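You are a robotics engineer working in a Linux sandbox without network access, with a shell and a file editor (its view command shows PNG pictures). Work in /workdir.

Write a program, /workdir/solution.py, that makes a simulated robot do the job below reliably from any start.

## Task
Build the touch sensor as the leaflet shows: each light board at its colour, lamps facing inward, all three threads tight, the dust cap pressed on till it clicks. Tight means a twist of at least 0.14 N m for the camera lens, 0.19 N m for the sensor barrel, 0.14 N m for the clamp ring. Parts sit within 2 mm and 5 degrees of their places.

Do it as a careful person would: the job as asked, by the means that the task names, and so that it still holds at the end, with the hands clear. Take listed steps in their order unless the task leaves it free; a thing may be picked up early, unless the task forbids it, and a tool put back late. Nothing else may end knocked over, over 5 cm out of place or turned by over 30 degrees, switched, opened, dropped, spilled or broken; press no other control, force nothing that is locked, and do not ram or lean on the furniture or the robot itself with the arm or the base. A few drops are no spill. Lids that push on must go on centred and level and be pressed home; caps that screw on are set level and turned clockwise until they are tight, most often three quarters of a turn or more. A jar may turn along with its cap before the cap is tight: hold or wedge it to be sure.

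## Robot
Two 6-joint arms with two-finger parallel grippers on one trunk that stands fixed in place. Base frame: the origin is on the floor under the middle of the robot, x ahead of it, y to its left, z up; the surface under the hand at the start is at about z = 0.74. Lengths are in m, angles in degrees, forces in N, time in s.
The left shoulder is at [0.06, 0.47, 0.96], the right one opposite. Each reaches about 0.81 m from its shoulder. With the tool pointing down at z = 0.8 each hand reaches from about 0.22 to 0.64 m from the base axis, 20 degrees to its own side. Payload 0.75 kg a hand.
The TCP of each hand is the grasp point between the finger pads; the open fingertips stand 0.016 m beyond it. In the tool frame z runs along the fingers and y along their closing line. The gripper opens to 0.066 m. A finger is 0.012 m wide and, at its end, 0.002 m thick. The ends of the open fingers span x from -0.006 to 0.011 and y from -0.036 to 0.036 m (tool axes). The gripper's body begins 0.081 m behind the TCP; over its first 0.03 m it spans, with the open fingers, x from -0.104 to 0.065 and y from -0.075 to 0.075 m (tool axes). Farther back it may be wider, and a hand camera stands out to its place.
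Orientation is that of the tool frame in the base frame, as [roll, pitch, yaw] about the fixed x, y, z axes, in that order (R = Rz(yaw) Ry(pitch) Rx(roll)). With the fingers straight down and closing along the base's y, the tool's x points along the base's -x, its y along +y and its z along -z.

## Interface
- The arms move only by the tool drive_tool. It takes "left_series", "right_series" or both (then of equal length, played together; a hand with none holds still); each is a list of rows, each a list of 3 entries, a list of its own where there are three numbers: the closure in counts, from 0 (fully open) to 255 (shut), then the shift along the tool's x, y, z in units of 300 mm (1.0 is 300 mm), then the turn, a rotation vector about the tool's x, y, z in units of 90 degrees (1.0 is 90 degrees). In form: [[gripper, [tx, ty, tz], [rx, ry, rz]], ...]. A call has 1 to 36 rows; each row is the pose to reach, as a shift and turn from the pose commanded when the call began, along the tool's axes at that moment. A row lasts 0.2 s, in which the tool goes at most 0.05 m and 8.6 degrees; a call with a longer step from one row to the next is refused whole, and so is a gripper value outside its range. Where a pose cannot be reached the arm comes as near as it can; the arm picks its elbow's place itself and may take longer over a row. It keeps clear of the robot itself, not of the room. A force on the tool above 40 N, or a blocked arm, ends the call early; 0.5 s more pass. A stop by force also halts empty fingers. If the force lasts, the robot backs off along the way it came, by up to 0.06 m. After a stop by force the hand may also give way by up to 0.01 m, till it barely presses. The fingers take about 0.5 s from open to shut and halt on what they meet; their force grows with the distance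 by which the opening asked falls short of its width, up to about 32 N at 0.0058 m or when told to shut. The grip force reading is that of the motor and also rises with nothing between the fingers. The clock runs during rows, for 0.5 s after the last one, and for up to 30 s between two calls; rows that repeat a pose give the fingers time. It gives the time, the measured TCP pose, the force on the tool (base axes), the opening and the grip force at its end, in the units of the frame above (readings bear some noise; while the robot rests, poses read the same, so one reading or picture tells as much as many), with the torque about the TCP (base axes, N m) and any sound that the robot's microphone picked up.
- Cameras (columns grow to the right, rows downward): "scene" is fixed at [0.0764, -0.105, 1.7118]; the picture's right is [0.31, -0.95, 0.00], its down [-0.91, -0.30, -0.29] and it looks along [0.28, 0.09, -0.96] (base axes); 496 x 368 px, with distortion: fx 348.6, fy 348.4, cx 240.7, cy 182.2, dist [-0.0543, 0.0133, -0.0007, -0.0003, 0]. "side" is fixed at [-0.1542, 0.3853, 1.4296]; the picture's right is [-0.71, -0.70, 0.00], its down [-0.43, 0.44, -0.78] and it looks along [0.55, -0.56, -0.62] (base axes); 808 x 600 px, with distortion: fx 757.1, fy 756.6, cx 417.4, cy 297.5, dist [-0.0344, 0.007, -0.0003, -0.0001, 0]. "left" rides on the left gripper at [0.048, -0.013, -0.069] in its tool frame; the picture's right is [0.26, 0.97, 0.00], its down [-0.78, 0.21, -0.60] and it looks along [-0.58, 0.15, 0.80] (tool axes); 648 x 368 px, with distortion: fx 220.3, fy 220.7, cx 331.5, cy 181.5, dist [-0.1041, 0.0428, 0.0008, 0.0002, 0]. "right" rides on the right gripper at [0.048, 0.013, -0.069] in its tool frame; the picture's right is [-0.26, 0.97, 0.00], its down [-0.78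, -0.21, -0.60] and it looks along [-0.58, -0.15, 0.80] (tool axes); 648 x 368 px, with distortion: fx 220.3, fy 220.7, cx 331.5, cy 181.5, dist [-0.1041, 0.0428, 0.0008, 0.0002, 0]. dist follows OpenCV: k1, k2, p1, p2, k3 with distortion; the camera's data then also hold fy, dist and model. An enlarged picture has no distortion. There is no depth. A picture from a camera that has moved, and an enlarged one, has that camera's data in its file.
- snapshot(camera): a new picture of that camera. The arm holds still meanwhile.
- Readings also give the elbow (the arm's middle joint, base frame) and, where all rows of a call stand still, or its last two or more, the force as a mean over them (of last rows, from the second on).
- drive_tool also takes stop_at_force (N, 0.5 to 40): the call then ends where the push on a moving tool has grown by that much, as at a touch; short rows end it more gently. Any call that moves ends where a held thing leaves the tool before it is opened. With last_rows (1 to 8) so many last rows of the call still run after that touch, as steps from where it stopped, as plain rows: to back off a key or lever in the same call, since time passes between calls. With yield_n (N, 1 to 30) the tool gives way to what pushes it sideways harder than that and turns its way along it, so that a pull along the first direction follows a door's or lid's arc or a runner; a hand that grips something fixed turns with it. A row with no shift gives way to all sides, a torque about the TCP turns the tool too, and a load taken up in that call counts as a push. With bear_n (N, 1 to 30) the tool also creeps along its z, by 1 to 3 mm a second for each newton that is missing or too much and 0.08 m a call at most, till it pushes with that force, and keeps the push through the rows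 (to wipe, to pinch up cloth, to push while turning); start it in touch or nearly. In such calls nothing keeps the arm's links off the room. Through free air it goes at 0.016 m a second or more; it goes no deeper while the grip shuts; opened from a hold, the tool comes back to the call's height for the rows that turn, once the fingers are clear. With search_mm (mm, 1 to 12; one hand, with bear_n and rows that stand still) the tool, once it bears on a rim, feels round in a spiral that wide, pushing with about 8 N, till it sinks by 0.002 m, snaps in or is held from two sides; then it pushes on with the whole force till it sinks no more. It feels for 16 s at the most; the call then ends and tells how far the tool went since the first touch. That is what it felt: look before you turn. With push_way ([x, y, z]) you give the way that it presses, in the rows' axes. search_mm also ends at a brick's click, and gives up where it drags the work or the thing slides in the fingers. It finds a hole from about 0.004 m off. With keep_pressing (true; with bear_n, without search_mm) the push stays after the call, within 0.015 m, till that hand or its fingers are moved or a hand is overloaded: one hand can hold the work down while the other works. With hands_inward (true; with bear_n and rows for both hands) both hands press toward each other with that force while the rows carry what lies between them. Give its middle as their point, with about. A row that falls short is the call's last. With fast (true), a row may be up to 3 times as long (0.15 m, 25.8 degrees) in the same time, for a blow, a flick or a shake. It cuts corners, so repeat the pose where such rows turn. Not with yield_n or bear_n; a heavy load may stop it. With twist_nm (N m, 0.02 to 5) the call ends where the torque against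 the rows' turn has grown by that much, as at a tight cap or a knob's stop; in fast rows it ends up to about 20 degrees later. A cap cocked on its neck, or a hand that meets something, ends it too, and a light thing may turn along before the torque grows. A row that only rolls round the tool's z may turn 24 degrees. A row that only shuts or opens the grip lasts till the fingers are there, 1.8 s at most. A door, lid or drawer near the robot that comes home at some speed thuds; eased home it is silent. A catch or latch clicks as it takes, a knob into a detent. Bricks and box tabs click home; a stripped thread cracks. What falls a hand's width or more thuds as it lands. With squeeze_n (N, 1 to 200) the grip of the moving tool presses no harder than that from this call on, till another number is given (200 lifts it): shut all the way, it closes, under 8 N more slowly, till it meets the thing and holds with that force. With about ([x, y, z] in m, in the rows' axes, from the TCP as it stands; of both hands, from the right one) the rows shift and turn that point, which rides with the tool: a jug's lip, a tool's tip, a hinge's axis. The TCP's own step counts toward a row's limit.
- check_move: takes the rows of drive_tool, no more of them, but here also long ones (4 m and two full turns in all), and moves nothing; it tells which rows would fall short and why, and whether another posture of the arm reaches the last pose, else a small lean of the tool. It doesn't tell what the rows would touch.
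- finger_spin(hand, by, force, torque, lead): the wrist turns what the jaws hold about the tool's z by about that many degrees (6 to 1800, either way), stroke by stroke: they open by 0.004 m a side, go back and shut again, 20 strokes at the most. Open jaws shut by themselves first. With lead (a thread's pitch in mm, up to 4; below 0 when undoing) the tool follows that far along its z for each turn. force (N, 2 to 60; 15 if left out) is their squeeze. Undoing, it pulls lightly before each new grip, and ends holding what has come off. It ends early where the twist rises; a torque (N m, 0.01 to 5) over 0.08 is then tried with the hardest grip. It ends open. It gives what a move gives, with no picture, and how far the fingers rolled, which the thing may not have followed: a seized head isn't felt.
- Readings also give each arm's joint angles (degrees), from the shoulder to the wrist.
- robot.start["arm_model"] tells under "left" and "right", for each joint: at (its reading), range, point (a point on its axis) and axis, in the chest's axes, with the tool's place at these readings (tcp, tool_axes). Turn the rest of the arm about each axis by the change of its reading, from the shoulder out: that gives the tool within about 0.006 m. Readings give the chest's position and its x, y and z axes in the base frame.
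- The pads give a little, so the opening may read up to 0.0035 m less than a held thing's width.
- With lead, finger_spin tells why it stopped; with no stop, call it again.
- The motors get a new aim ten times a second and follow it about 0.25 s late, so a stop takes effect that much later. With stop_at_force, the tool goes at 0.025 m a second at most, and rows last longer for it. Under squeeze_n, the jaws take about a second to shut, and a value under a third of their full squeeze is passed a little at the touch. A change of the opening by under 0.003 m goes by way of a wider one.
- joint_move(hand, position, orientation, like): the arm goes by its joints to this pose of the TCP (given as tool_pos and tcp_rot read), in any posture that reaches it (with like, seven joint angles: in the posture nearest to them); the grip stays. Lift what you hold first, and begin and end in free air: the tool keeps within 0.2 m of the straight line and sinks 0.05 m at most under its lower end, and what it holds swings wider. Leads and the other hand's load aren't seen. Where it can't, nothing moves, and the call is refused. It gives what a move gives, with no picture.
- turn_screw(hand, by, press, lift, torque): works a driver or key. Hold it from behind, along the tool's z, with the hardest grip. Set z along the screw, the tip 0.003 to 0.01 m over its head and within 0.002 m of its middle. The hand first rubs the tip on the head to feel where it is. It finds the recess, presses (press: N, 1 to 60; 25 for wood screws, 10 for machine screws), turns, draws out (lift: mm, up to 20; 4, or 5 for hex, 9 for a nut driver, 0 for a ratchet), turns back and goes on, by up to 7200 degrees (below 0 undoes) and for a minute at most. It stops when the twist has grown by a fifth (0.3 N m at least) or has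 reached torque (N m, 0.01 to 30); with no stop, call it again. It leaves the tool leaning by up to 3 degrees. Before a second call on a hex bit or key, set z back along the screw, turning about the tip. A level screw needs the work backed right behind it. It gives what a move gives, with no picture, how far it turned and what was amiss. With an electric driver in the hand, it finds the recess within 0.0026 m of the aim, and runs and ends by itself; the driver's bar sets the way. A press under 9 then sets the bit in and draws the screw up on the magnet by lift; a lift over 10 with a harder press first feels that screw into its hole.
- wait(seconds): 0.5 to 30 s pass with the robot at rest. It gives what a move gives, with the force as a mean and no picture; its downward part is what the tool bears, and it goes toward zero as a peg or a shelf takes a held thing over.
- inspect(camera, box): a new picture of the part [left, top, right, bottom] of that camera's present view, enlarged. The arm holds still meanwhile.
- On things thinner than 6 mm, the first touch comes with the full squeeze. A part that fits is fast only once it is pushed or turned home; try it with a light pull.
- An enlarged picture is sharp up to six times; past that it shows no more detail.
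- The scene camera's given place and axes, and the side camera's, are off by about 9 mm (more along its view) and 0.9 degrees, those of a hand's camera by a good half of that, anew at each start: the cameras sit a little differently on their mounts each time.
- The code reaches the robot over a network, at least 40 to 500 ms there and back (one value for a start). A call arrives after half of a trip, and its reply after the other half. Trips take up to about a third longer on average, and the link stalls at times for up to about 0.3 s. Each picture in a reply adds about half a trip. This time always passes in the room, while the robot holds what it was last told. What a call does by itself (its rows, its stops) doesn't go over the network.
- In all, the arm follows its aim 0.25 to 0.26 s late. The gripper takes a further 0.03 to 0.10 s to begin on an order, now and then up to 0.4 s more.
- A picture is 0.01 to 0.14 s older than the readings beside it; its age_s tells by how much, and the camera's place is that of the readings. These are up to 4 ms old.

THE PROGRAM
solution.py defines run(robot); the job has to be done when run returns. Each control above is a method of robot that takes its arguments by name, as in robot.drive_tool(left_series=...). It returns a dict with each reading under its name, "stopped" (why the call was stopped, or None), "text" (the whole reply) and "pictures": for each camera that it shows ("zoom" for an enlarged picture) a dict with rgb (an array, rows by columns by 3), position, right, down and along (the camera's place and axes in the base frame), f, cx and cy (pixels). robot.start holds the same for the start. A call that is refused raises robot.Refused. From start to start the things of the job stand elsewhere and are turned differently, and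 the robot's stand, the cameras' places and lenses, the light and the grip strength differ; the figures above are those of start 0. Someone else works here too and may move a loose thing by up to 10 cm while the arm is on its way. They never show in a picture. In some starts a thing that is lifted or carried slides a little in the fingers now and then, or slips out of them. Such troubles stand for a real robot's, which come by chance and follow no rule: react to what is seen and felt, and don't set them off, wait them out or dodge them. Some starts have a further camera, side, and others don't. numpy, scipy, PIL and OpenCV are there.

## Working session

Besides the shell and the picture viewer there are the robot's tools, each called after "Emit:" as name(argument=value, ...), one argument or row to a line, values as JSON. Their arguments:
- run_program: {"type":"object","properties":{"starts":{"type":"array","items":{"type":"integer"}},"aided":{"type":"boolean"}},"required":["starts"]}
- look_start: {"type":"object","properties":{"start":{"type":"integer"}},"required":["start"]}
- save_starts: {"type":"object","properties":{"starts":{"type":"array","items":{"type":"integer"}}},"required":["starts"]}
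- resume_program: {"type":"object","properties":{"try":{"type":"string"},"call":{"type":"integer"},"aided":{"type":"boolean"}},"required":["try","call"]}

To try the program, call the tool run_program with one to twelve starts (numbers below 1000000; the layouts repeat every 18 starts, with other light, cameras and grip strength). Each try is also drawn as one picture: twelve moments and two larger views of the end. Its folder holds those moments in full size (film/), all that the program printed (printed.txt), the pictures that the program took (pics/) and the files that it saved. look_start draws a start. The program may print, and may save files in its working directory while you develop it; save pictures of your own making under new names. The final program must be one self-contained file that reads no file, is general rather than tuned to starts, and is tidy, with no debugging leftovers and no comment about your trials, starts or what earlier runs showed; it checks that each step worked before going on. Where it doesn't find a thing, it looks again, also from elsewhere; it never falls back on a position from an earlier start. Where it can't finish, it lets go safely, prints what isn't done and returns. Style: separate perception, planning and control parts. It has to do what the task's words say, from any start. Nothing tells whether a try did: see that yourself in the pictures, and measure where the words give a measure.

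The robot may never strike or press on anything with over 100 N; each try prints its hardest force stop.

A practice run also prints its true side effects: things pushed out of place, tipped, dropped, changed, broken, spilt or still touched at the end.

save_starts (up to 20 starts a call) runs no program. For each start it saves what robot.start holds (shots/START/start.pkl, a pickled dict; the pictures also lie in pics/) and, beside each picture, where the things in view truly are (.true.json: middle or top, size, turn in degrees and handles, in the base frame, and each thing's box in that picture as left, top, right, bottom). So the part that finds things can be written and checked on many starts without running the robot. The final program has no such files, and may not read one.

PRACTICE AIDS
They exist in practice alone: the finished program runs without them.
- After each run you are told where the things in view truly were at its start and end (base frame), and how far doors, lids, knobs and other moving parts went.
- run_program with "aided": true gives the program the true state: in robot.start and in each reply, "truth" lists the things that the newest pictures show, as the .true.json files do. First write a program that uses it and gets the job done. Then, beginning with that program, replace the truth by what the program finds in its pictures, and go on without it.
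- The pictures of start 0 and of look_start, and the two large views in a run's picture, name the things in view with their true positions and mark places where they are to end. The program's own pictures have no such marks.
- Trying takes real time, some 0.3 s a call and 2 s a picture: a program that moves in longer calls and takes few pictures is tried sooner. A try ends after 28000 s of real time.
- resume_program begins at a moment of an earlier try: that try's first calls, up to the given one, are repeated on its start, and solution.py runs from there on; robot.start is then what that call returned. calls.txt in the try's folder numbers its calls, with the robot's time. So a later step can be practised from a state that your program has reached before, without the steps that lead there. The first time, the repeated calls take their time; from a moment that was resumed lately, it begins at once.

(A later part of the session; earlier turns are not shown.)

View /workdir/v/scenes_a.png

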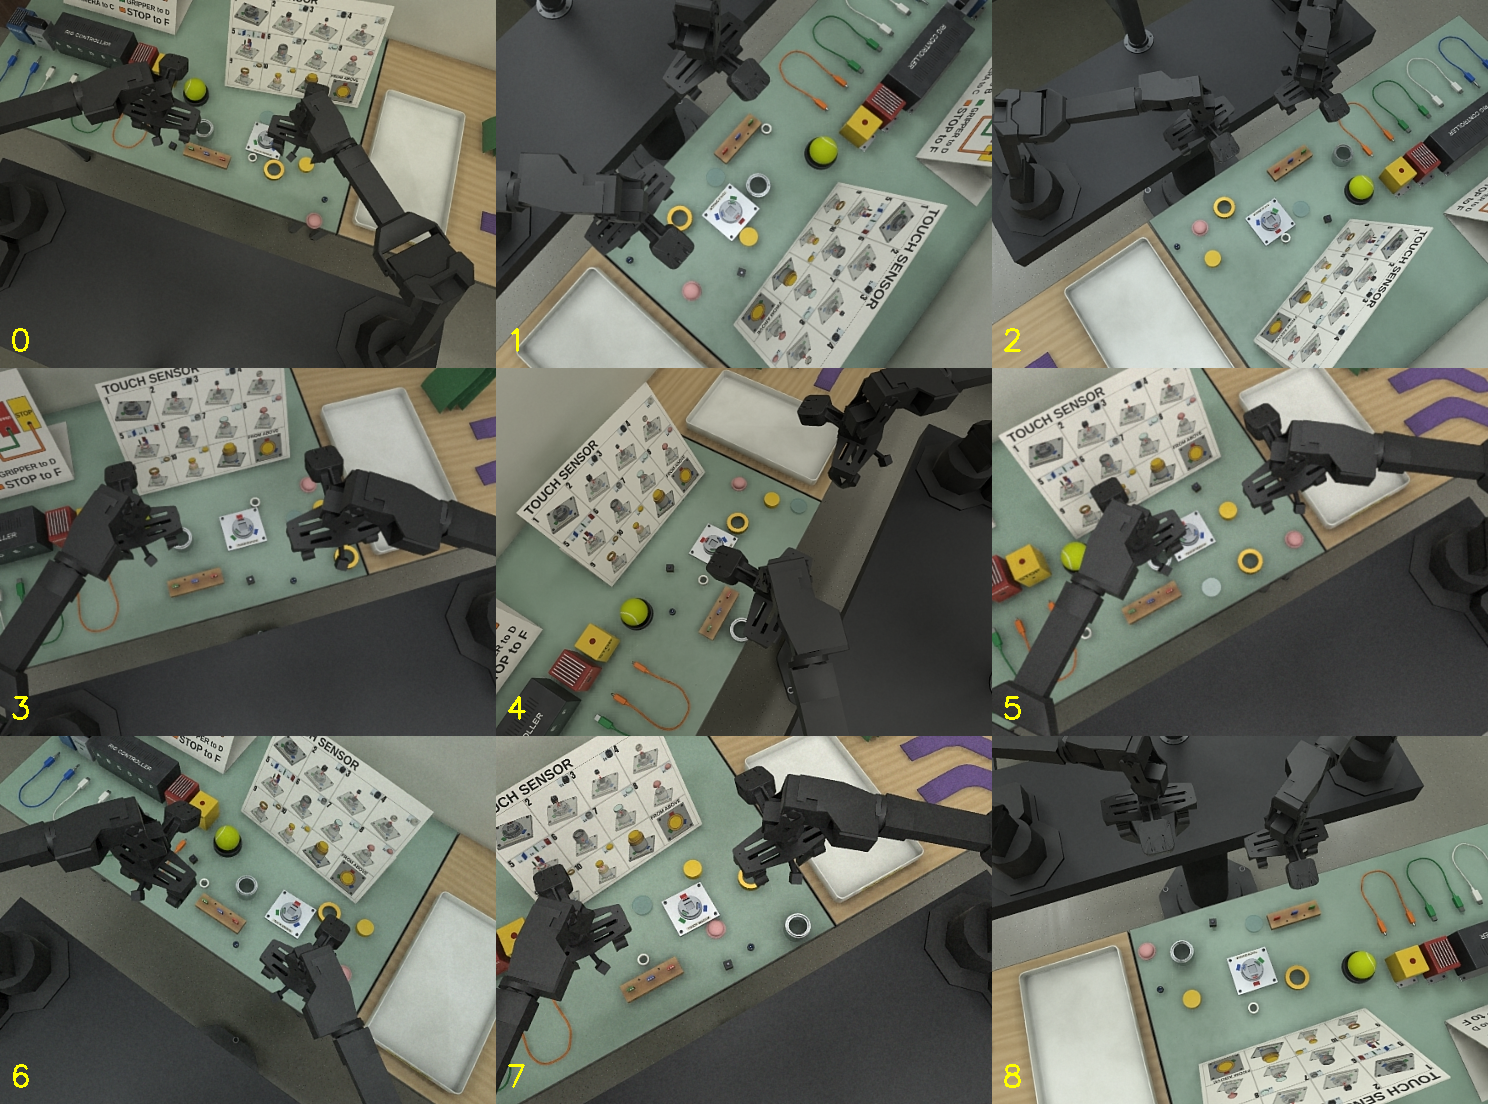

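View /workdir/v/scenes_b.png

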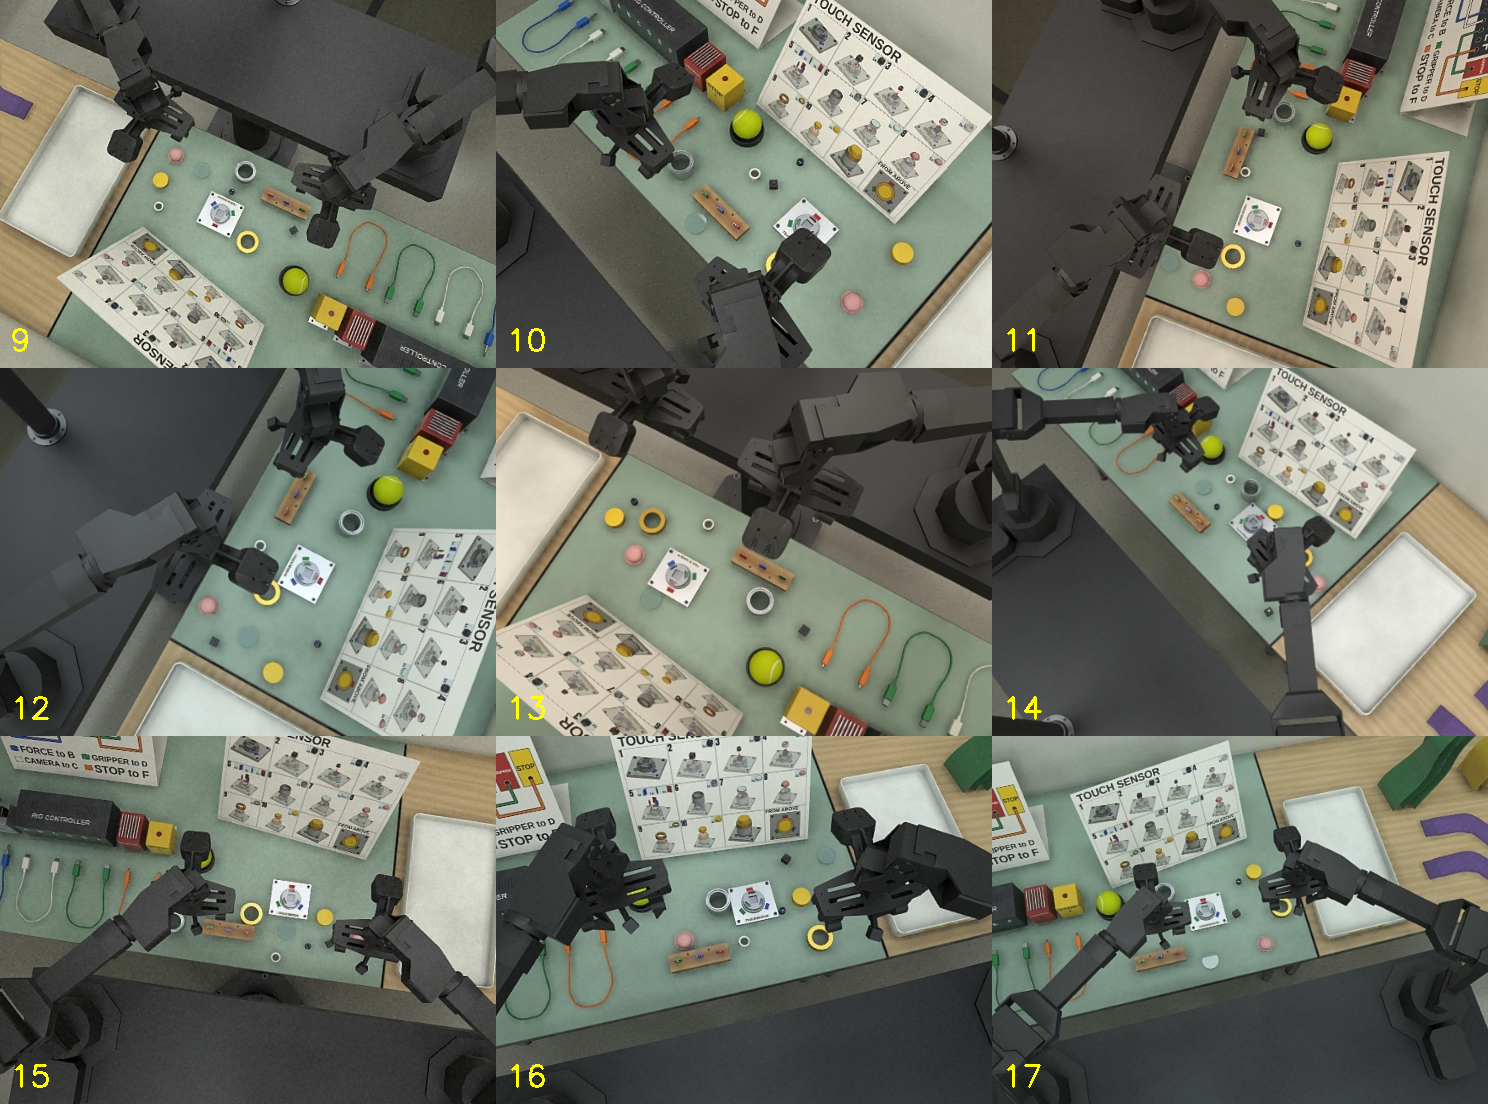

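```bash
cd /workdir; cat > solution.py <<'E'
import numpy as np
from scipy.spatial.transform import Rotation as Rot

def proj(cam,p):
    d=np.asarray(p)-cam['position']
    z=d@cam['along']
    return cam['cx']+cam['f']*(d@cam['right'])/z, cam['cy']+cam['f']*(d@cam['down'])/z

def run(robot):
    print([a for a in dir(robot) if not a.startswith('_')])
    r=robot.joint_move(hand='left',position=[0.3,0.45,1.05],orientation=[180,0,180])
    print(r['text']); print(r.keys())
    r=robot.joint_move(hand='right',position=[0.3,-0.5,1.05],orientation=[180,0,180])
    print(r['text'])
    for c in ('scene','side'):
        r=robot.snapshot(camera=c)
        cam=r['pictures'][c]
        print(r['text'])
        for p,h in (([0.76,-0.06,0.873],0.24),([0.49,-0.02,0.75],0.07),([0.392,0.1,0.76],0.08)):
            u,v=proj(cam,p)
            k=cam['f']*h/np.linalg.norm(np.array(p)-cam['position'])
            H,W=cam['rgb'].shape[:2]
            r=robot.inspect(camera=c,box=[int(max(0,u-k)),int(max(0,v-k*.75)),int(min(W,u+k)),int(min(H,v+k*.75))])
            print(r['text']); print({k:(v.shape if k=='rgb' else v) for k,v in r['pictures']['zoom'].items()})
    r=robot.drive_tool(right_series=[[0,[0,0,0.05],[0,0,0]]])
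    print(r['text']); print(r.keys(), r['pictures'].keys())
E
```

```text
(no output)
```

Emit:
run_program(
  starts=[0],
  aided=true,
)

```text
start 0: the program ran to its end; ended at 7 s after 11 calls; force stops 0; side effects: none; picture: runs/002_start0/film.png
truly, at the start (base frame, m): camera module middle [0.388, 0.206, 0.751], turned 84.0 degrees; diffuser ring middle [0.431, -0.028, 0.746], turned 125.0 degrees; red light board middle [0.392, 0.052, 0.76], turned -90.0 degrees; green light board middle [0.392, 0.148, 0.76], turned -90.0 degrees; blue light board middle [0.392, 0.1, 0.76], turned -90.0 degrees; clear window middle [0.569, -0.029, 0.746], turned 2.0 degrees; gel dome middle [0.313, -0.251, 0.749], turned 27.0 degrees; camera lens middle [0.381, -0.262, 0.746], turned -161.0 degrees; sensor barrel middle [0.461, 0.134, 0.761], turned 140.0 degrees; clamp ring middle [0.415, -0.098, 0.749], turned -83.0 degrees; dust cap middle [0.462, -0.182, 0.749], turned 97.0 degrees; tennis ball middle [0.573, 0.205, 0.777], turned -90.0 degrees; orange lead middle [0.396, 0.35, 0.743]; orange plug middle [0.494, 0.308, 0.746], turned -90.0 degrees; sensor leaflet middle [0.76, -0.06, 0.873], turned -81.0 degrees; white cloth tray middle [0.558, -0.475, 0.757], turned -90.0 degrees
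truly, at the end (base frame, m): camera module middle [0.388, 0.206, 0.751], turned 84.0 degrees; diffuser ring middle [0.431, -0.028, 0.746], turned 125.0 degrees; red light board middle [0.392, 0.052, 0.76], turned -90.0 degrees; green light board middle [0.392, 0.148, 0.76], turned -90.0 degrees; blue light board middle [0.392, 0.1, 0.76], turned -90.0 degrees; clear window middle [0.569, -0.029, 0.746], turned 2.0 degrees; gel dome middle [0.313, -0.251, 0.749], turned 27.0 degrees; camera lens middle [0.381, -0.262, 0.746], turned -161.0 degrees; sensor barrel middle [0.461, 0.134, 0.761], turned 140.0 degrees; clamp ring middle [0.415, -0.098, 0.749], turned -83.0 degrees; dust cap middle [0.462, -0.182, 0.749], turned 97.0 degrees; green lead middle [0.396, 0.493, 0.743]; orange lead middle [0.396, 0.35, 0.743]; green plug middle [0.495, 0.451, 0.747], turned -90.0 degrees; orange plug middle [0.494, 0.392, 0.746], turned -90.0 degrees; green plug middle [0.495, 0.535, 0.747], turned -90.0 degrees
y': 623.6, 'age_s': 0.08, 'rgb': (369, 496, 3)}
8.97 times; it has an f, cx and cy of its own
{'position': array([ 0.0764, -0.105 ,  1.7118]), 'right': array([ 0.3107, -0.9505,  0.    ]), 'down': array([-0.9098, -0.2973, -0.2897]), 'along': array([ 0.2754,  0.09  , -0.9571]), 'f': 3125.2, 'cx': 550.5, 'cy': 415.4, 'age_s': 0.082, 'rgb': (369, 496, 3)}
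taken
2.54 times; it has an f, cx and cy of its own
{'position': array([-0.1542,  0.3853,  1.4296]), 'right': array([-0.7147, -0.6994,  0.    ]), 'down': array([-0.4336,  0.4432, -0.7846]), 'along': array([ 0.5487, -0.5608, -0.62  ]), 'f': 1919.3, 'cx': 1008.9, 'cy': 580.9, 'age_s': 0.097, 'rgb': (603, 808, 3)}
7.70 times; it has an f, cx and cy of its own
{'position': array([-0.1542,  0.3853,  1.4296]), 'right': array([-0.7147, -0.6994,  0.    ]), 'down': array([-0.4336,  0.4432, -0.7846]), 'along': array([ 0.5487, -0.5608, -0.62  ]), 'f': 5828.3, 'cx': 1440.6, 'cy': -127.4, 'age_s': 0.089, 'rgb': (603, 808, 3)}
5.97 times; it has an f, cx and cy of its own
{'position': array([-0.1542,  0.3853,  1.4296]), 'right': array([-0.7147, -0.6994,  0.    ]), 'down': array([-0.4336,  0.4432, -0.7846]), 'along': array([ 0.5487, -0.5608, -0.62  ]), 'f': 4518.5, 'cx': 1397.9, 'cy': -535.4, 'age_s': 0.081, 'rgb': (603, 808, 3)}
t: 6.9
left_tool_pos: [0.3021, 0.4491, 1.0453]
left_tcp_rot: [179.9, -1.0, -179.8]
left_wrist_force: [8.3, -1.5, 1.3]
left_ft_torque: [0.04, -0.31, 0.07]
left_grip_width: 0.066
left_gripper_force: 0.0
left_joint angles: [4.9, -21.2, 0.0, 114.3, 0.0, 87.9, 5.1]
left_elbow: [0.0071, 0.4751, 1.2611]
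right_tool_pos: [0.3007, -0.4995, 1.0308]
right_tcp_rot: [179.8, -1.3, 179.8]
right_wrist_force: [10.1, 0.0, 5.7]
right_ft_torque: [0.06, 0.39, -0.01]
right_grip_width: 0.066
right_gripper_force: 0.1
right_joint angles: [-7.0, -20.9, 0.0, 116.8, 0.0, 85.4, -6.9]
right_elbow: [0.009, -0.4641, 1.262]
right joints allow a turn about the tool's z of: [180.0, -160.0]
chest position: [-0.0, 0.0, 0.96]
chest axes: [[1.0, 0.0, 0.0], [0.0, 1.0, 0.0], [0.0, 0.0, 1.0]]
dict_keys(['stopped', 'text', 't', 'left_tool_pos', 'left_tcp_rot', 'left_wrist_force', 'left_ft_torque', 'left_grip_width', 'left_gripper_force', 'left_joint angles', 'left_elbow', 'right_tool_pos', 'right_tcp_rot', 'right_wrist_force', 'right_ft_torque', 'right_grip_width', 'right_gripper_force', 'right_joint angles', 'right_elbow', "right joints allow a turn about the tool's z of", 'chest position', 'chest axes', 'truth', 'pictures']) dict_keys([])
```

```bash
cd /workdir; ls -R runs/002_start0; head -c 5000 runs/002_start0/printed.txt; cat runs/002_start0/calls.txt
```

```text
runs/002_start0:
calls.txt
film
film.png
pics
printed.txt
solution.py

runs/002_start0/film:
00_0s.png
01_0s.png
02_0s.png
03_4s.png
04_4s.png
05_4s.png
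06_4s.png
07_4s.png
08_4s.png
09_7s.png
10_7s.png
11_7s.png

runs/002_start0/pics:
000_left.json
000_left.png
000_right.json
000_right.png
000_scene.json
000_scene.png
000_side.json
000_side.png
003_scene.json
003_scene.png
004_zoom.json
004_zoom.png
005_zoom.json
005_zoom.png
006_zoom.json
006_zoom.png
007_side.json
007_side.png
008_zoom.json
008_zoom.png
009_zoom.json
009_zoom.png
010_zoom.json
010_zoom.png
['Refused', 'start']
t: 1.7
left_tool_pos: [0.3036, 0.4484, 1.0458]
left_tcp_rot: [179.9, -0.8, -179.9]
left_wrist_force: [10.4, -1.7, 4.4]
left_ft_torque: [-0.04, -0.44, 0.02]
left_grip_width: 0.066
left_gripper_force: 0.1
left_joint angles: [5.1, -21.1, 0.0, 114.1, 0.0, 87.9, 5.1]
left_elbow: [0.008, 0.475, 1.2609]
right_tool_pos: [0.3958, -0.1335, 0.957]
right_tcp_rot: [-179.5, -0.5, -179.9]
right_wrist_force: [-4.1, -4.8, -3.1]
right_ft_torque: [0.26, -0.29, 0.0]
right_grip_width: 0.066
right_gripper_force: 0.0
right_joint angles: [45.1, 25.3, 0.0, 74.1, 0.0, 81.4, 44.9]
right_elbow: [0.1889, -0.3409, 1.206]
chest position: [-0.0, 0.0, 0.96]
chest axes: [[1.0, 0.0001, 0.0], [-0.0001, 1.0, 0.0], [0.0, 0.0, 1.0]]
dict_keys(['stopped', 'text', 't', 'left_tool_pos', 'left_tcp_rot', 'left_wrist_force', 'left_ft_torque', 'left_grip_width', 'left_gripper_force', 'left_joint angles', 'left_elbow', 'right_tool_pos', 'right_tcp_rot', 'right_wrist_force', 'right_ft_torque', 'right_grip_width', 'right_gripper_force', 'right_joint angles', 'right_elbow', 'chest position', 'chest axes', 'truth', 'pictures'])
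t: 3.8
left_tool_pos: [0.3028, 0.4489, 1.0456]
left_tcp_rot: [179.9, -0.9, -179.8]
left_wrist_force: [9.9, -2.4, 2.6]
left_ft_torque: [0.0, -0.39, 0.03]
left_grip_width: 0.066
left_gripper_force: 0.0
left_joint angles: [5.0, -21.1, 0.0, 114.2, 0.0, 87.9, 5.1]
left_elbow: [0.008, 0.475, 1.2609]
right_tool_pos: [0.3038, -0.499, 1.0447]
right_tcp_rot: [179.8, -0.9, 179.8]
right_wrist_force: [11.4, -0.9, 2.1]
right_ft_torque: [-0.01, -0.45, -0.03]
right_grip_width: 0.066
right_gripper_force: 0.2
right_joint angles: [-6.8, -20.7, 0.0, 114.0, 0.1, 87.7, -6.7]
right_elbow: [0.01, -0.464, 1.2619]
chest position: [-0.0, 0.0, 0.96]
chest axes: [[1.0, -0.0001, 0.0], [0.0001, 1.0, 0.0], [0.0, 0.0, 1.0]]
taken
3.13 times; it has an f, cx and cy of its own
{'position': array([ 0.0764, -0.105 ,  1.7118]), 'right': array([ 0.3107, -0.9505,  0.    ]), 'down': array([-0.9098, -0.2973, -0.2897]), 'along': array([ 0.2754,  0.09  , -0.9571]), 'f': 1092.6, 'cx': 59.3, 'cy': 601.9, 'age_s': 0.098, 'rgb': (369, 496, 3)}
10.51 times; it has an f, cx and cy of its own
{'position': array([ 0.0764, -0.105 ,  1.7118]), 'right': array([ 0.3107, -0.9505,  0.    ]), 'down': array([-0.9098, -0.2973, -0.2897]), 'along': array([ 0.2754,  0.09  , -0.9571]), 'f': 3665.1, 'cx': 86.4, 'cy': 623.6, 'age_s': 0.08, 'rgb': (369, 496, 3)}
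8.97 times; it has an f, cx and cy of its own
{'position': array([ 0.0764, -0.105 ,  1.7118]), 'right': array([ 0.3107, -0.9505,  0.    ]), 'down': array([-0.9098, -0.2973, -0.2897]), 'along': array([ 0.2754,  0.09  , -0.9571]), 'f': 3125.2, 'cx': 550.5, 'cy': 415.4, 'age_s': 0.082, 'rgb': (369, 496, 3)}
taken
2.54 times; it has an f, cx and cy of its own
{'position': array([-0.1542,  0.3853,  1.4296]), 'right': array([-0.7147, -0.6994,  0.    ]), 'down': array([-0.4336,  0.4432, -0.7846]), 'along': array([ 0.5487, -0.5608, -0.62  ]), 'f': 1919.3, 'cx': 1008.9, 'cy': 580.9, 'age_s': 0.097, 'rgb': (603, 808, 3)}
7.70 times; it has an f, cx and cy of its own
{'position': array([-0.1542,  0.3853,  1.4296]), 'right': array([-0.7147, -0.6994,  0.    ]), 'down': array([-0.4336,  0.4432, -0.7846]), 'along': array([ 0.5487, -0.5608, -0.62  ]), 'f': 5828.3, 'cx': 1440.6, 'cy': -127.4, 'age_s': 0.089, 'rgb': (603, 808, 3)}
5.97 times; it has an f, cx and cy of its own
{'position': array([-0.1542,  0.3853,  1.4296]), 'right': array([-0.7147, -0.6994,  0.    ]), 'down': array([-0.4336,  0.4432, -0.7846]), 'along': array([ 0.5487, -0.5608, -0.62  ]), 'f': 4518.5, 'cx': 1397.9, 'cy': -535.4, 'age_s': 0.081, 'rgb': (603, 808, 3)}
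t: 6.9
left_tool_pos: [0.3021, 0.4491, 1.0453]
left_tcp_rot: [179.9, -1.0, -179.8]
left_wrist_force: [8.3, -1.5, 1.3]
left_ft_torque: [0.04, -0.31, 0.07]
left_grip_width: 0.066
left_gripper_force: 0.0
left_joint angles: [4.9, -21.2, 0.0, 114.3, 0.0, 87.9, 5.1]
left_elbow: [0.0071, 0.4751, 1.2611]
right_tool_pos: [0.3007, -0.4995, 1.0308]
right_tcp_rot: [179.8, -1.3, 179.8]
right_wrist_force: [10.1, 0.0, 5.7]
right_ft_torque: [0.06, 0.39, -0.01]
right_grip_width: 0.066
right_gripper_force: 0.1
right_joint angles: [-7.0, -20.9, 0.0, 116.8, 0.0, 85.4, -6.9]
right_elbow: [0.009, -0.4641, 1.262]
right joints allow a turn about the tool's z of: [180.0, -160.0]
chest position: [-0.0, 0.0, 0.96]
chest axes: [[1.0, 0.0, 0.0], [0.0, 1.0, 0.0], [0.0, 0.0, 1.0]]
dict_keys(['stopped', 'text', 't', 'left_tool_pos', 'left_tcp_rot', 'left_wrist_force', 'left_ft_torque', 'left_grip_width', 'left_gripper_force', 'left_joint angles', 'left_elbow', 'right_tool_pos', 'right_tcp_rot', 'right_wrist_force', 'right_ft_torque', 'right_grip_width', 'right_gripper_force', 'right_joint angles', 'right_elbow', "right joints allow a turn about the tool's z of", 'chest position', 'chest axes', 'truth', 'pictures']) dict_keys([])
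1 1.7 s joint_move
2 3.8 s joint_move
3 4.1 s snapshot
4 4.4 s inspect
5 4.6 s inspect
6 4.9 s inspect
7 5.1 s snapshot
8 5.4 s inspect
9 5.7 s inspect
10 5.9 s inspect
11 6.9 s drive_tool
```

View /workdir/runs/002_start0/pics/008_zoom.png

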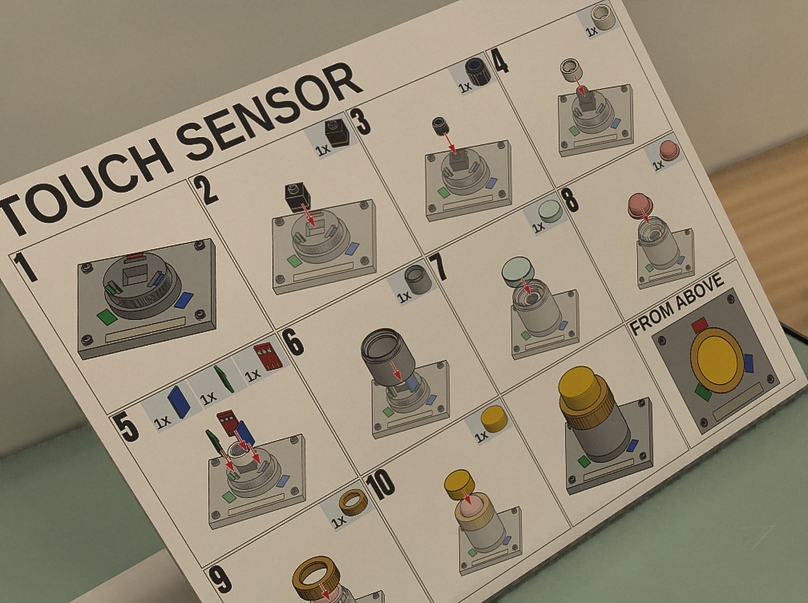

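View /workdir/runs/002_start0/pics/009_zoom.png

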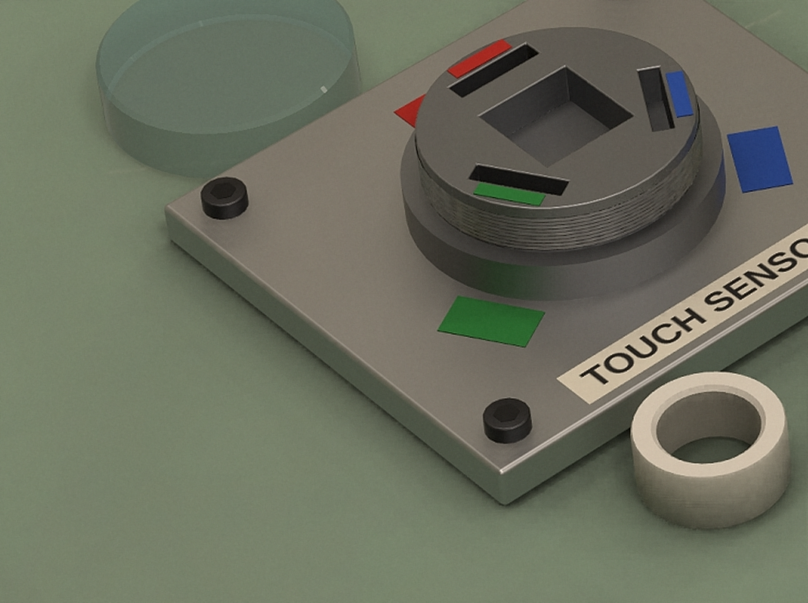

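View /workdir/runs/002_start0/pics/010_zoom.png

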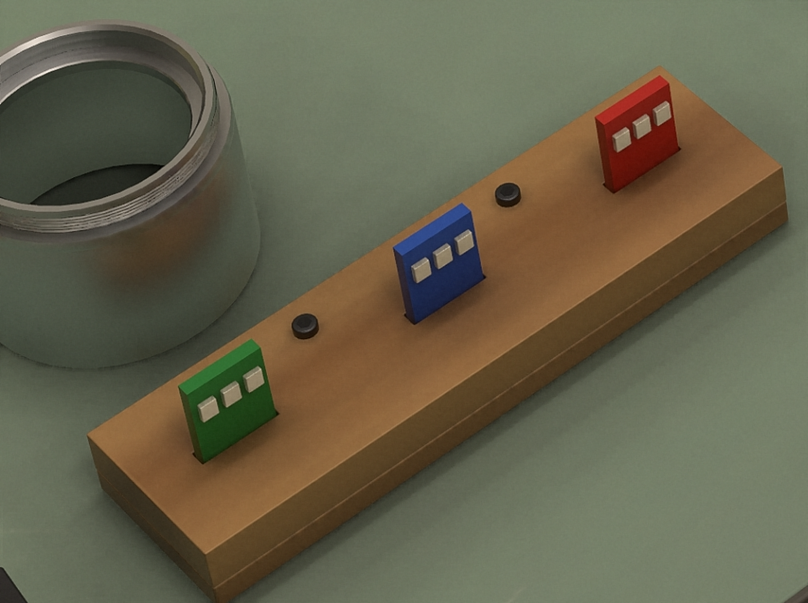

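View /workdir/runs/002_start0/pics/005_zoom.png

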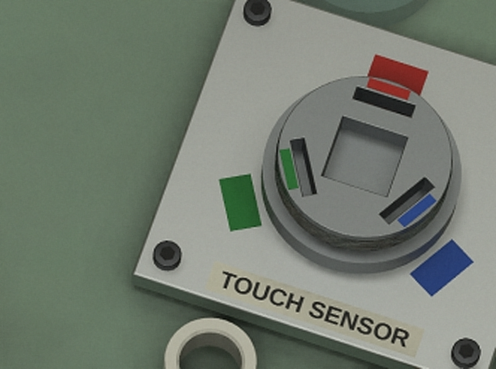

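```bash
cd /workdir; cat > solution.py <<'E'
import numpy as np, cv2
from scipy.spatial.transform import Rotation as Rot

def proj(cam,p):
    d=np.asarray(p)-cam['position']
    z=d@cam['along']
    x,y=(d@cam['right'])/z,(d@cam['down'])/z
    if 'dist' in cam:
        k1,k2,p1,p2,k3=cam['dist']; r2=x*x+y*y
        s=1+k1*r2+k2*r2*r2
        x,y=x*s,y*s
    return cam['cx']+cam['f']*x, cam['cy']+cam['f']*y

def zoom(robot,c,cam,p,h,name):
    u,v=proj(cam,p)
    H,W=cam['rgb'].shape[:2]
    k=max(cam['f']*h/np.linalg.norm(np.array(p)-cam['position']),W/14)
    r=robot.inspect(camera=c,box=[int(max(0,u-k)),int(max(0,v-k*H/W)),int(min(W,u+k)),int(min(H,v+k*H/W))])
    cv2.imwrite(name+'.png',r['pictures']['zoom']['rgb'][:,:,::-1])

def run(robot):
    T={t['name']:t for t in robot.start['truth']} if isinstance(robot.start['truth'],list) else robot.start['truth']
    print(T)
    r=robot.joint_move(hand='left',position=[0.3,0.45,1.05],orientation=[180,0,180])
    r=robot.joint_move(hand='right',position=[0.3,-0.5,1.05],orientation=[180,0,180])
    r=robot.snapshot(camera='side'); cam=r['pictures']['side']
    for n in ['camera module','camera lens','diffuser ring','clear window','gel dome','sensor barrel','clamp ring','dust cap']:
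        zoom(robot,'side',cam,T[n]['centre'],0.04,'side_'+n.replace(' ','_'))
    zoom(robot,'side',cam,[0.49,-0.05,0.75],0.07,'side_base')
    # leaflet from the hand
    r=robot.joint_move(hand='right',position=[0.56,-0.09,0.93],orientation=[180,-15,189])
    print(r['text'])
    r=robot.snapshot(camera='right'); 
    for i in range(4):
      for j in range(3):
        pass
    r=robot.joint_move(hand='right',position=[0.50,-0.10,0.95],orientation=[180,-25,9])
    print(r['text'])
    r=robot.snapshot(camera='right'); 
E
python3 - <<'E'
from scipy.spatial.transform import Rotation as Rot
import numpy as np
for o in ([180,0,180],[180,-15,189],[180,15,189],[180,-25,9],[180,60,189]):
    R=Rot.from_euler('xyz',o,degrees=True).as_matrix(); print(o,R[:,2].round(2),(R@[-.58,-.15,.8]).round(2))
E
```

```text
[180, 0, 180] [ 0.  0. -1.] [ 0.58 -0.15 -0.8 ]
[180, -15, 189] [-0.26 -0.04 -0.97] [ 0.37 -0.09 -0.92]
[180, 15, 189] [ 0.26  0.04 -0.97] [ 0.78 -0.03 -0.62]
[180, -25, 9] [ 0.42  0.07 -0.91] [-0.21  0.12 -0.97]
[180, 60, 189] [ 0.86  0.14 -0.5 ] [0.99 0.01 0.1 ]
```

```bash
cd /workdir; python3 - <<'E'
s=open('solution.py').read()
i=s.index("    # leaflet")
s=s[:i]+'''    r=robot.joint_move(hand='right',position=[0.58,-0.07,0.87],orientation=[180,5,195])
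    print(r['text'])
    r=robot.snapshot(camera='right')
    for i,b in enumerate([[100,100,330,230],[300,100,530,230],[100,200,330,330],[300,200,530,330]]):
        robot.inspect(camera='right',box=b)
'''
open('solution.py','w').write(s)
E
```

```text
(no output)
```

Emit:
run_program(
  starts=[0],
  aided=true,
)

```text
start 0: the program crashed; ended at 7 s after 13 calls; force stops 0; side effects: none; picture: runs/003_start0/film.png
truly, at the start (base frame, m): camera module middle [0.388, 0.206, 0.751], turned 84.0 degrees; diffuser ring middle [0.431, -0.028, 0.746], turned 125.0 degrees; red light board middle [0.392, 0.052, 0.76], turned -90.0 degrees; green light board middle [0.392, 0.148, 0.76], turned -90.0 degrees; blue light board middle [0.392, 0.1, 0.76], turned -90.0 degrees; clear window middle [0.569, -0.029, 0.746], turned 2.0 degrees; gel dome middle [0.313, -0.251, 0.749], turned 27.0 degrees; camera lens middle [0.381, -0.262, 0.746], turned -161.0 degrees; sensor barrel middle [0.461, 0.134, 0.761], turned 140.0 degrees; clamp ring middle [0.415, -0.098, 0.749], turned -83.0 degrees; dust cap middle [0.462, -0.182, 0.749], turned 97.0 degrees; tennis ball middle [0.573, 0.205, 0.777], turned -90.0 degrees; orange lead middle [0.396, 0.35, 0.743]; orange plug middle [0.494, 0.308, 0.746], turned -90.0 degrees; sensor leaflet middle [0.76, -0.06, 0.873], turned -81.0 degrees; white cloth tray middle [0.558, -0.475, 0.757], turned -90.0 degrees
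truly, at the end (base frame, m): camera module middle [0.388, 0.206, 0.751], turned 84.0 degrees; diffuser ring middle [0.431, -0.028, 0.746], turned 125.0 degrees; red light board middle [0.392, 0.052, 0.76], turned -90.0 degrees; green light board middle [0.392, 0.148, 0.76], turned -90.0 degrees; blue light board middle [0.392, 0.1, 0.76], turned -90.0 degrees; clear window middle [0.569, -0.029, 0.746], turned 2.0 degrees; gel dome middle [0.313, -0.251, 0.749], turned 27.0 degrees; camera lens middle [0.381, -0.262, 0.746], turned -161.0 degrees; sensor barrel middle [0.461, 0.134, 0.761], turned 140.0 degrees; clamp ring middle [0.415, -0.098, 0.749], turned -83.0 degrees; dust cap middle [0.462, -0.182, 0.749], turned 97.0 degrees; green lead middle [0.396, 0.493, 0.743]; orange lead middle [0.396, 0.35, 0.743]; green plug middle [0.495, 0.451, 0.747], turned -90.0 degrees; orange plug middle [0.494, 0.392, 0.746], turned -90.0 degrees; green plug middle [0.495, 0.535, 0.747], turned -90.0 degrees
392, 0.1, 0.76], 'size': [0.016, 0.004, 0.029], 'yaw': -90.0, 'tilt': 0, 'foot_top_z': [0.746, 0.775]}, 'clear window': {'name': 'clear window', 'centre': [0.569, -0.029, 0.746], 'size': [0.046, 0.046, 0.012], 'yaw': 2.0, 'tilt': 0, 'foot_top_z': [0.74, 0.752]}, 'gel dome': {'name': 'gel dome', 'centre': [0.313, -0.251, 0.749], 'size': [0.045, 0.045, 0.019], 'yaw': 27.0, 'tilt': 0, 'foot_top_z': [0.74, 0.759]}, 'camera lens': {'name': 'camera lens', 'centre': [0.381, -0.262, 0.746], 'size': [0.016, 0.016, 0.012], 'yaw': -161.0, 'tilt': 0, 'foot_top_z': [0.74, 0.752]}, 'sensor barrel': {'name': 'sensor barrel', 'centre': [0.461, 0.134, 0.761], 'size': [0.057, 0.057, 0.042], 'yaw': 140.0, 'tilt': 0, 'foot_top_z': [0.74, 0.782]}, 'clamp ring': {'name': 'clamp ring', 'centre':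 [0.415, -0.098, 0.749], 'size': [0.059, 0.059, 0.018], 'yaw': -83.0, 'tilt': 0, 'foot_top_z': [0.74, 0.758]}, 'dust cap': {'name': 'dust cap', 'centre': [0.462, -0.182, 0.749], 'size': [0.044, 0.044, 0.018], 'yaw': 97.0, 'tilt': 0, 'foot_top_z': [0.74, 0.757]}, 'tennis ball': {'name': 'tennis ball', 'centre': [0.573, 0.205, 0.777], 'size': [0.066, 0.066, 0.066], 'yaw': -90.0, 'tilt': 0, 'foot_top_z': [0.744, 0.81]}, 'orange lead': {'name': 'orange lead', 'centre': [0.396, 0.35, 0.743], 'corners': [[0.353, 0.387, 0.742], [0.348, 0.322, 0.742], [0.47, 0.308, 0.746], [0.47, 0.392, 0.746]], 'top_z': 0.746}, 'orange plug': {'name': 'orange plug', 'centre': [0.494, 0.308, 0.746], 'size': [0.013, 0.013, 0.052], 'yaw': -90.0, 'tilt': 90, 'foot_top_z': [0.74, 0.753]}, 'sensor leaflet': {'name': 'sensor leaflet', 'centre': [0.76, -0.06, 0.873], 'size': [0.42, 0.193, 0.265], 'yaw': -81.0, 'tilt': 0, 'foot_top_z': [0.74, 1.005]}, 'white cloth tray': {'name': 'white cloth tray', 'centre': [0.558, -0.475, 0.757], 'size': [0.25, 0.44, 0.035], 'yaw': -90.0, 'tilt': 0, 'foot_top_z': [0.74, 0.775]}}
Traceback (most recent call last):
  File "solution.py", line 30, in run
    r=robot.joint_move(hand='right',position=[0.58,-0.07,0.87],orientation=[180,5,195])
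Refused: it found no way there; nothing moved
```

```bash
cd /workdir; ls runs/003_start0 . ; python3 -c "
import cv2,numpy as np,glob
fs=sorted(glob.glob('runs/003_start0/pics/*zoom.png'))
ims=[cv2.resize(cv2.imread(f),(808,600))[50:550,154:654] for f in fs]
cv2.imwrite('v/a.png',np.vstack([np.hstack(ims[i*3:i*3+3]) for i in range(3)]))
"
```

```text
.:
pics
runs
shots
solution.py
start0
v

runs/003_start0:
calls.txt
film
film.png
pics
printed.txt
side_base.png
side_camera_lens.png
side_camera_module.png
side_clamp_ring.png
side_clear_window.png
side_diffuser_ring.png
side_dust_cap.png
side_gel_dome.png
side_sensor_barrel.png
solution.py
```

View /workdir/v/a.png

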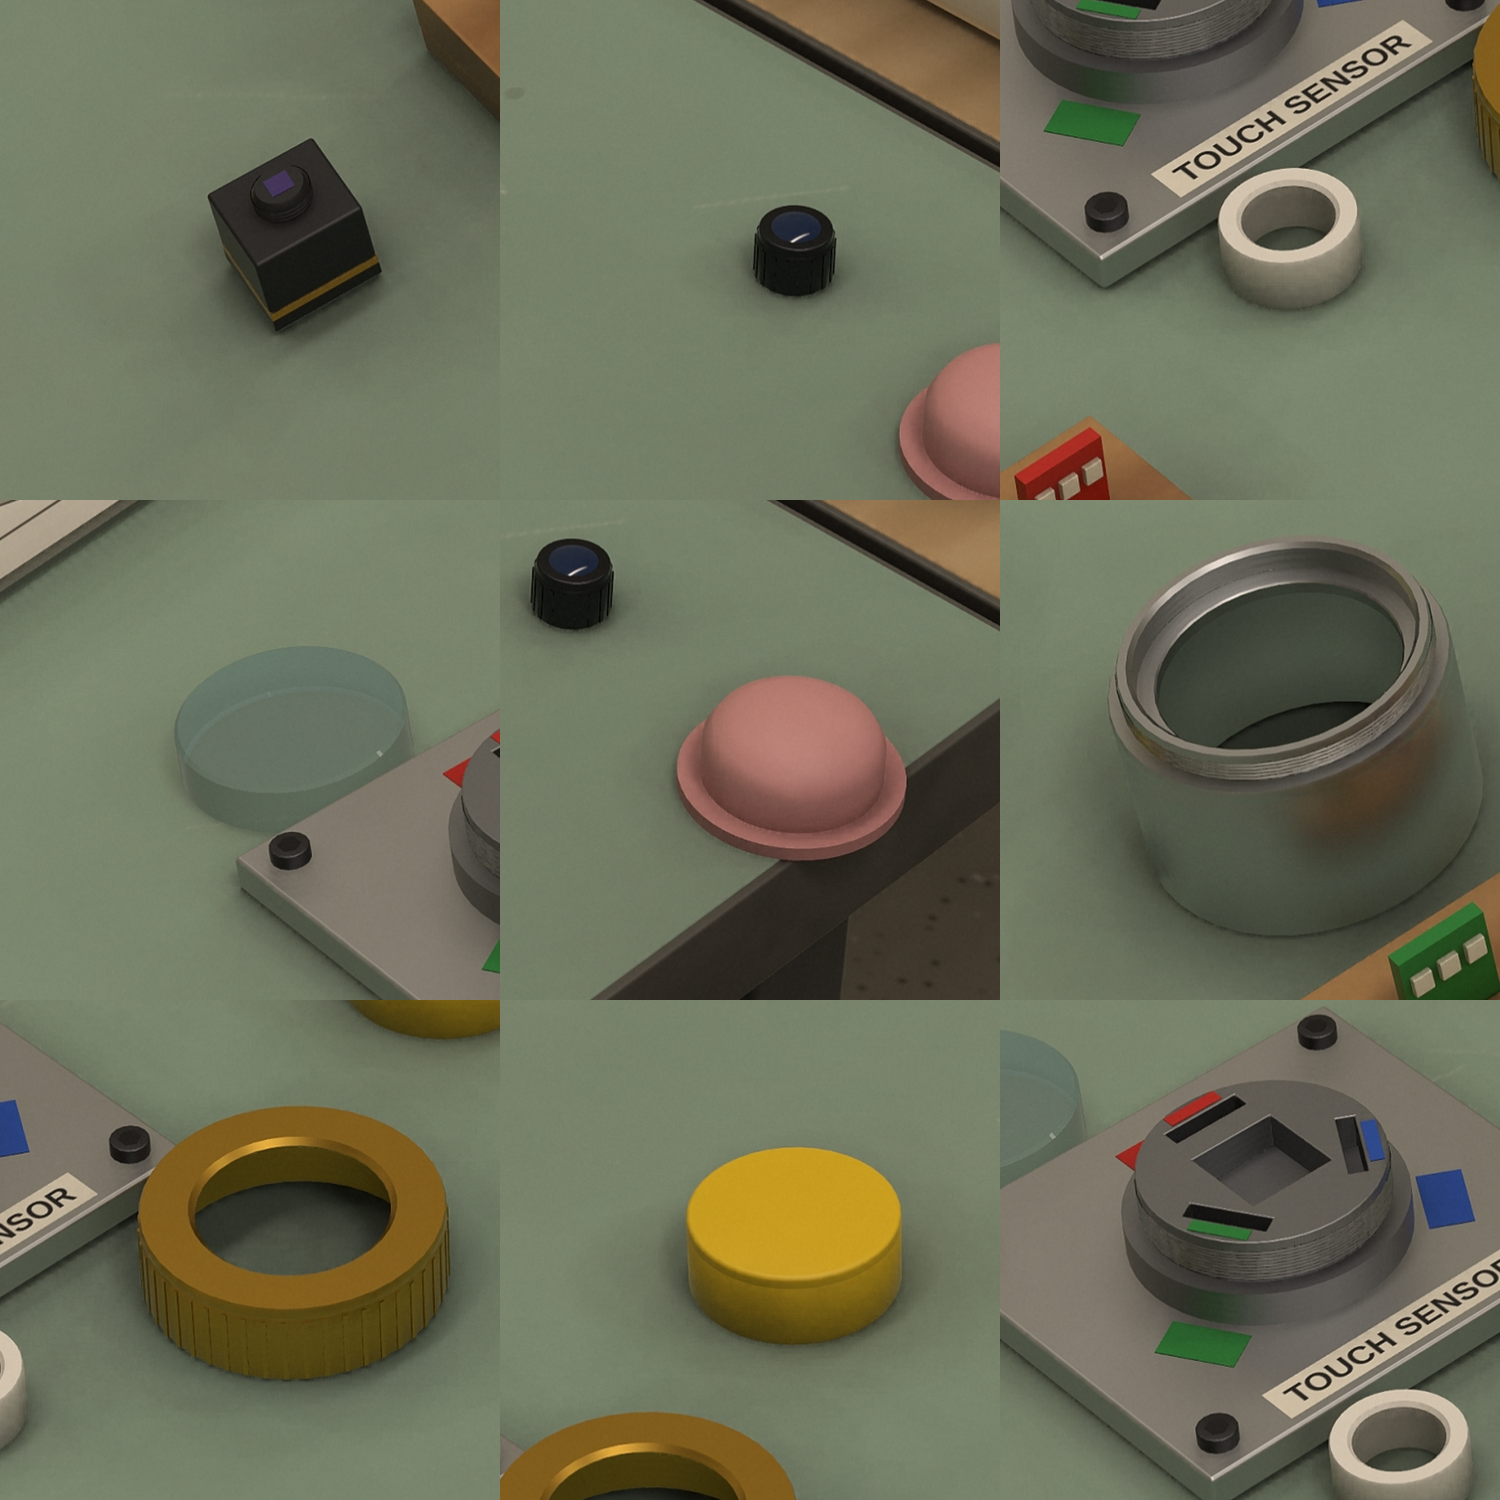

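```bash
cd /workdir; cat > /tmp/b.py <<'E'
import json,glob,pickle,cv2
import numpy as np
def ray(cam,u,v):
    K=np.array([[cam['f'],0,cam['cx']],[0,cam.get('fy',cam['f']),cam['cy']],[0,0,1]])
    x,y=cv2.undistortPoints(np.array([[[u,v]]],float),K,np.array(cam['dist']))[0,0]
    return cam['along']+x*cam['right']+y*cam['down']
def hit(cam,u,v,z):
    d=ray(cam,u,v); return cam['position']+d*(z-cam['position'][2])/d[2]
px={0:(267,138),1:(731-496,211),2:(1271-992,220),3:(243,528-368),4:(713-496,544-368),5:(1186-992,536-368),6:(290,913-736),7:(690-496,907-736),8:(1252-992,970-736),9:(220,214),10:(805-496,222),11:(1257-992,219),12:(307,572-368),13:(678-496,576-368),14:(1254-992,522-368),15:(290,899-736),16:(752-496,902-736),17:(1206-992,911-736)}
for s in range(18):
    st=pickle.load(open(f'shots/{s}/start.pkl','rb'))
    cam=st['pictures']['scene']
    th=json.load(open(f'shots/{s}/pics/000_scene.true.json'))['things']
    off=[]
    for t in th:
        if t['name'] in('dust cap','gel dome','clamp ring','clear window','diffuser ring','camera lens','sensor barrel','camera module'):
            b=t['box']; off.append(np.array(t['centre'])-hit(cam,(b[0]+b[2])/2,(b[1]+b[3])/2,t['centre'][2]))
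    off=np.median(off,0)
    p=hit(cam,*px[s],0.755)+off
    allt={}
    for f in glob.glob(f'shots/{s}/pics/*.true.json'):
        for t in json.load(open(f))['things']: allt[t['name']]=t
    rack=np.array(allt['blue light board']['centre'])
    d=lambda p:(round(np.hypot(p[0]-.06,p[1]-.47),3),round(np.hypot(p[0]-.06,p[1]+.47),3))
    print(s,p[:2].round(3),'rel rack',(p-rack)[:2].round(3),'off',off[:2].round(3),'L,R',*d(p),'| red',*d(allt['red light board']['centre']),'| worst',max(min(d(allt[n]['centre'])) for n in ('dust cap','gel dome','clamp ring','clear window','diffuser ring','camera lens','sensor barrel','camera module')))
    print('     ',' '.join(f"{n.split()[1]}:{d(allt[n]['centre'])[0]:.2f}/{d(allt[n]['centre'])[1]:.2f}" for n in ('camera module','camera lens','diffuser ring','sensor barrel','clear window','gel dome','clamp ring','dust cap')))
E
python3 /tmp/b.py
```

```text
0 [ 0.503 -0.05 ] rel rack [ 0.111 -0.15 ] off [-0.005 -0.003] L,R 0.683 0.61 | red 0.534 0.619 | worst 0.673
      module:0.42/0.75 lens:0.80/0.38 ring:0.62/0.58 barrel:0.52/0.72 window:0.71/0.67 dome:0.76/0.34 ring:0.67/0.51 cap:0.77/0.49
1 [ 0.448 -0.099] rel rack [ 0.106 -0.149] off [ 0.021 -0.009] L,R 0.688 0.537 | red 0.546 0.55 | worst 0.607
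      module:0.83/0.57 lens:0.86/0.31 ring:0.48/0.67 barrel:0.62/0.61 window:0.61/0.51 dome:0.89/0.47 ring:0.73/0.42 cap:0.74/0.58
2 [0.447 0.002] rel rack [ 0.105 -0.148] off [-0.018  0.   ] L,R 0.608 0.611 | red 0.464 0.638 | worst 0.647
      module:0.58/0.77 lens:0.78/0.37 ring:0.65/0.65 barrel:0.40/0.83 window:0.56/0.69 dome:0.70/0.42 ring:0.62/0.48 cap:0.76/0.47
3 [0.448 0.001] rel rack [ 0.106 -0.149] off [-0.004  0.009] L,R 0.609 0.61 | red 0.464 0.638 | worst 0.615
      module:0.52/0.55 lens:0.60/0.45 ring:0.69/0.61 barrel:0.50/0.74 window:0.71/0.50 dome:0.81/0.53 ring:0.74/0.34 cap:0.78/0.46
4 [ 0.55  -0.002] rel rack [ 0.108 -0.152] off [-0.012 -0.003] L,R 0.681 0.678 | red 0.53 0.688 | worst 0.66
      module:0.66/0.80 lens:0.56/0.83 ring:0.59/0.73 barrel:0.44/0.71 window:0.77/0.42 dome:0.85/0.59 ring:0.73/0.60 cap:0.79/0.49Traceback (most recent call last):
  File "/tmp/b.py", line 17, in <module>
    b=t['box']; off.append(np.array(t['centre'])-hit(cam,(b[0]+b[2])/2,(b[1]+b[3])/2,t['centre'][2]))
      ~^^^^^^^
KeyError: 'box'
```

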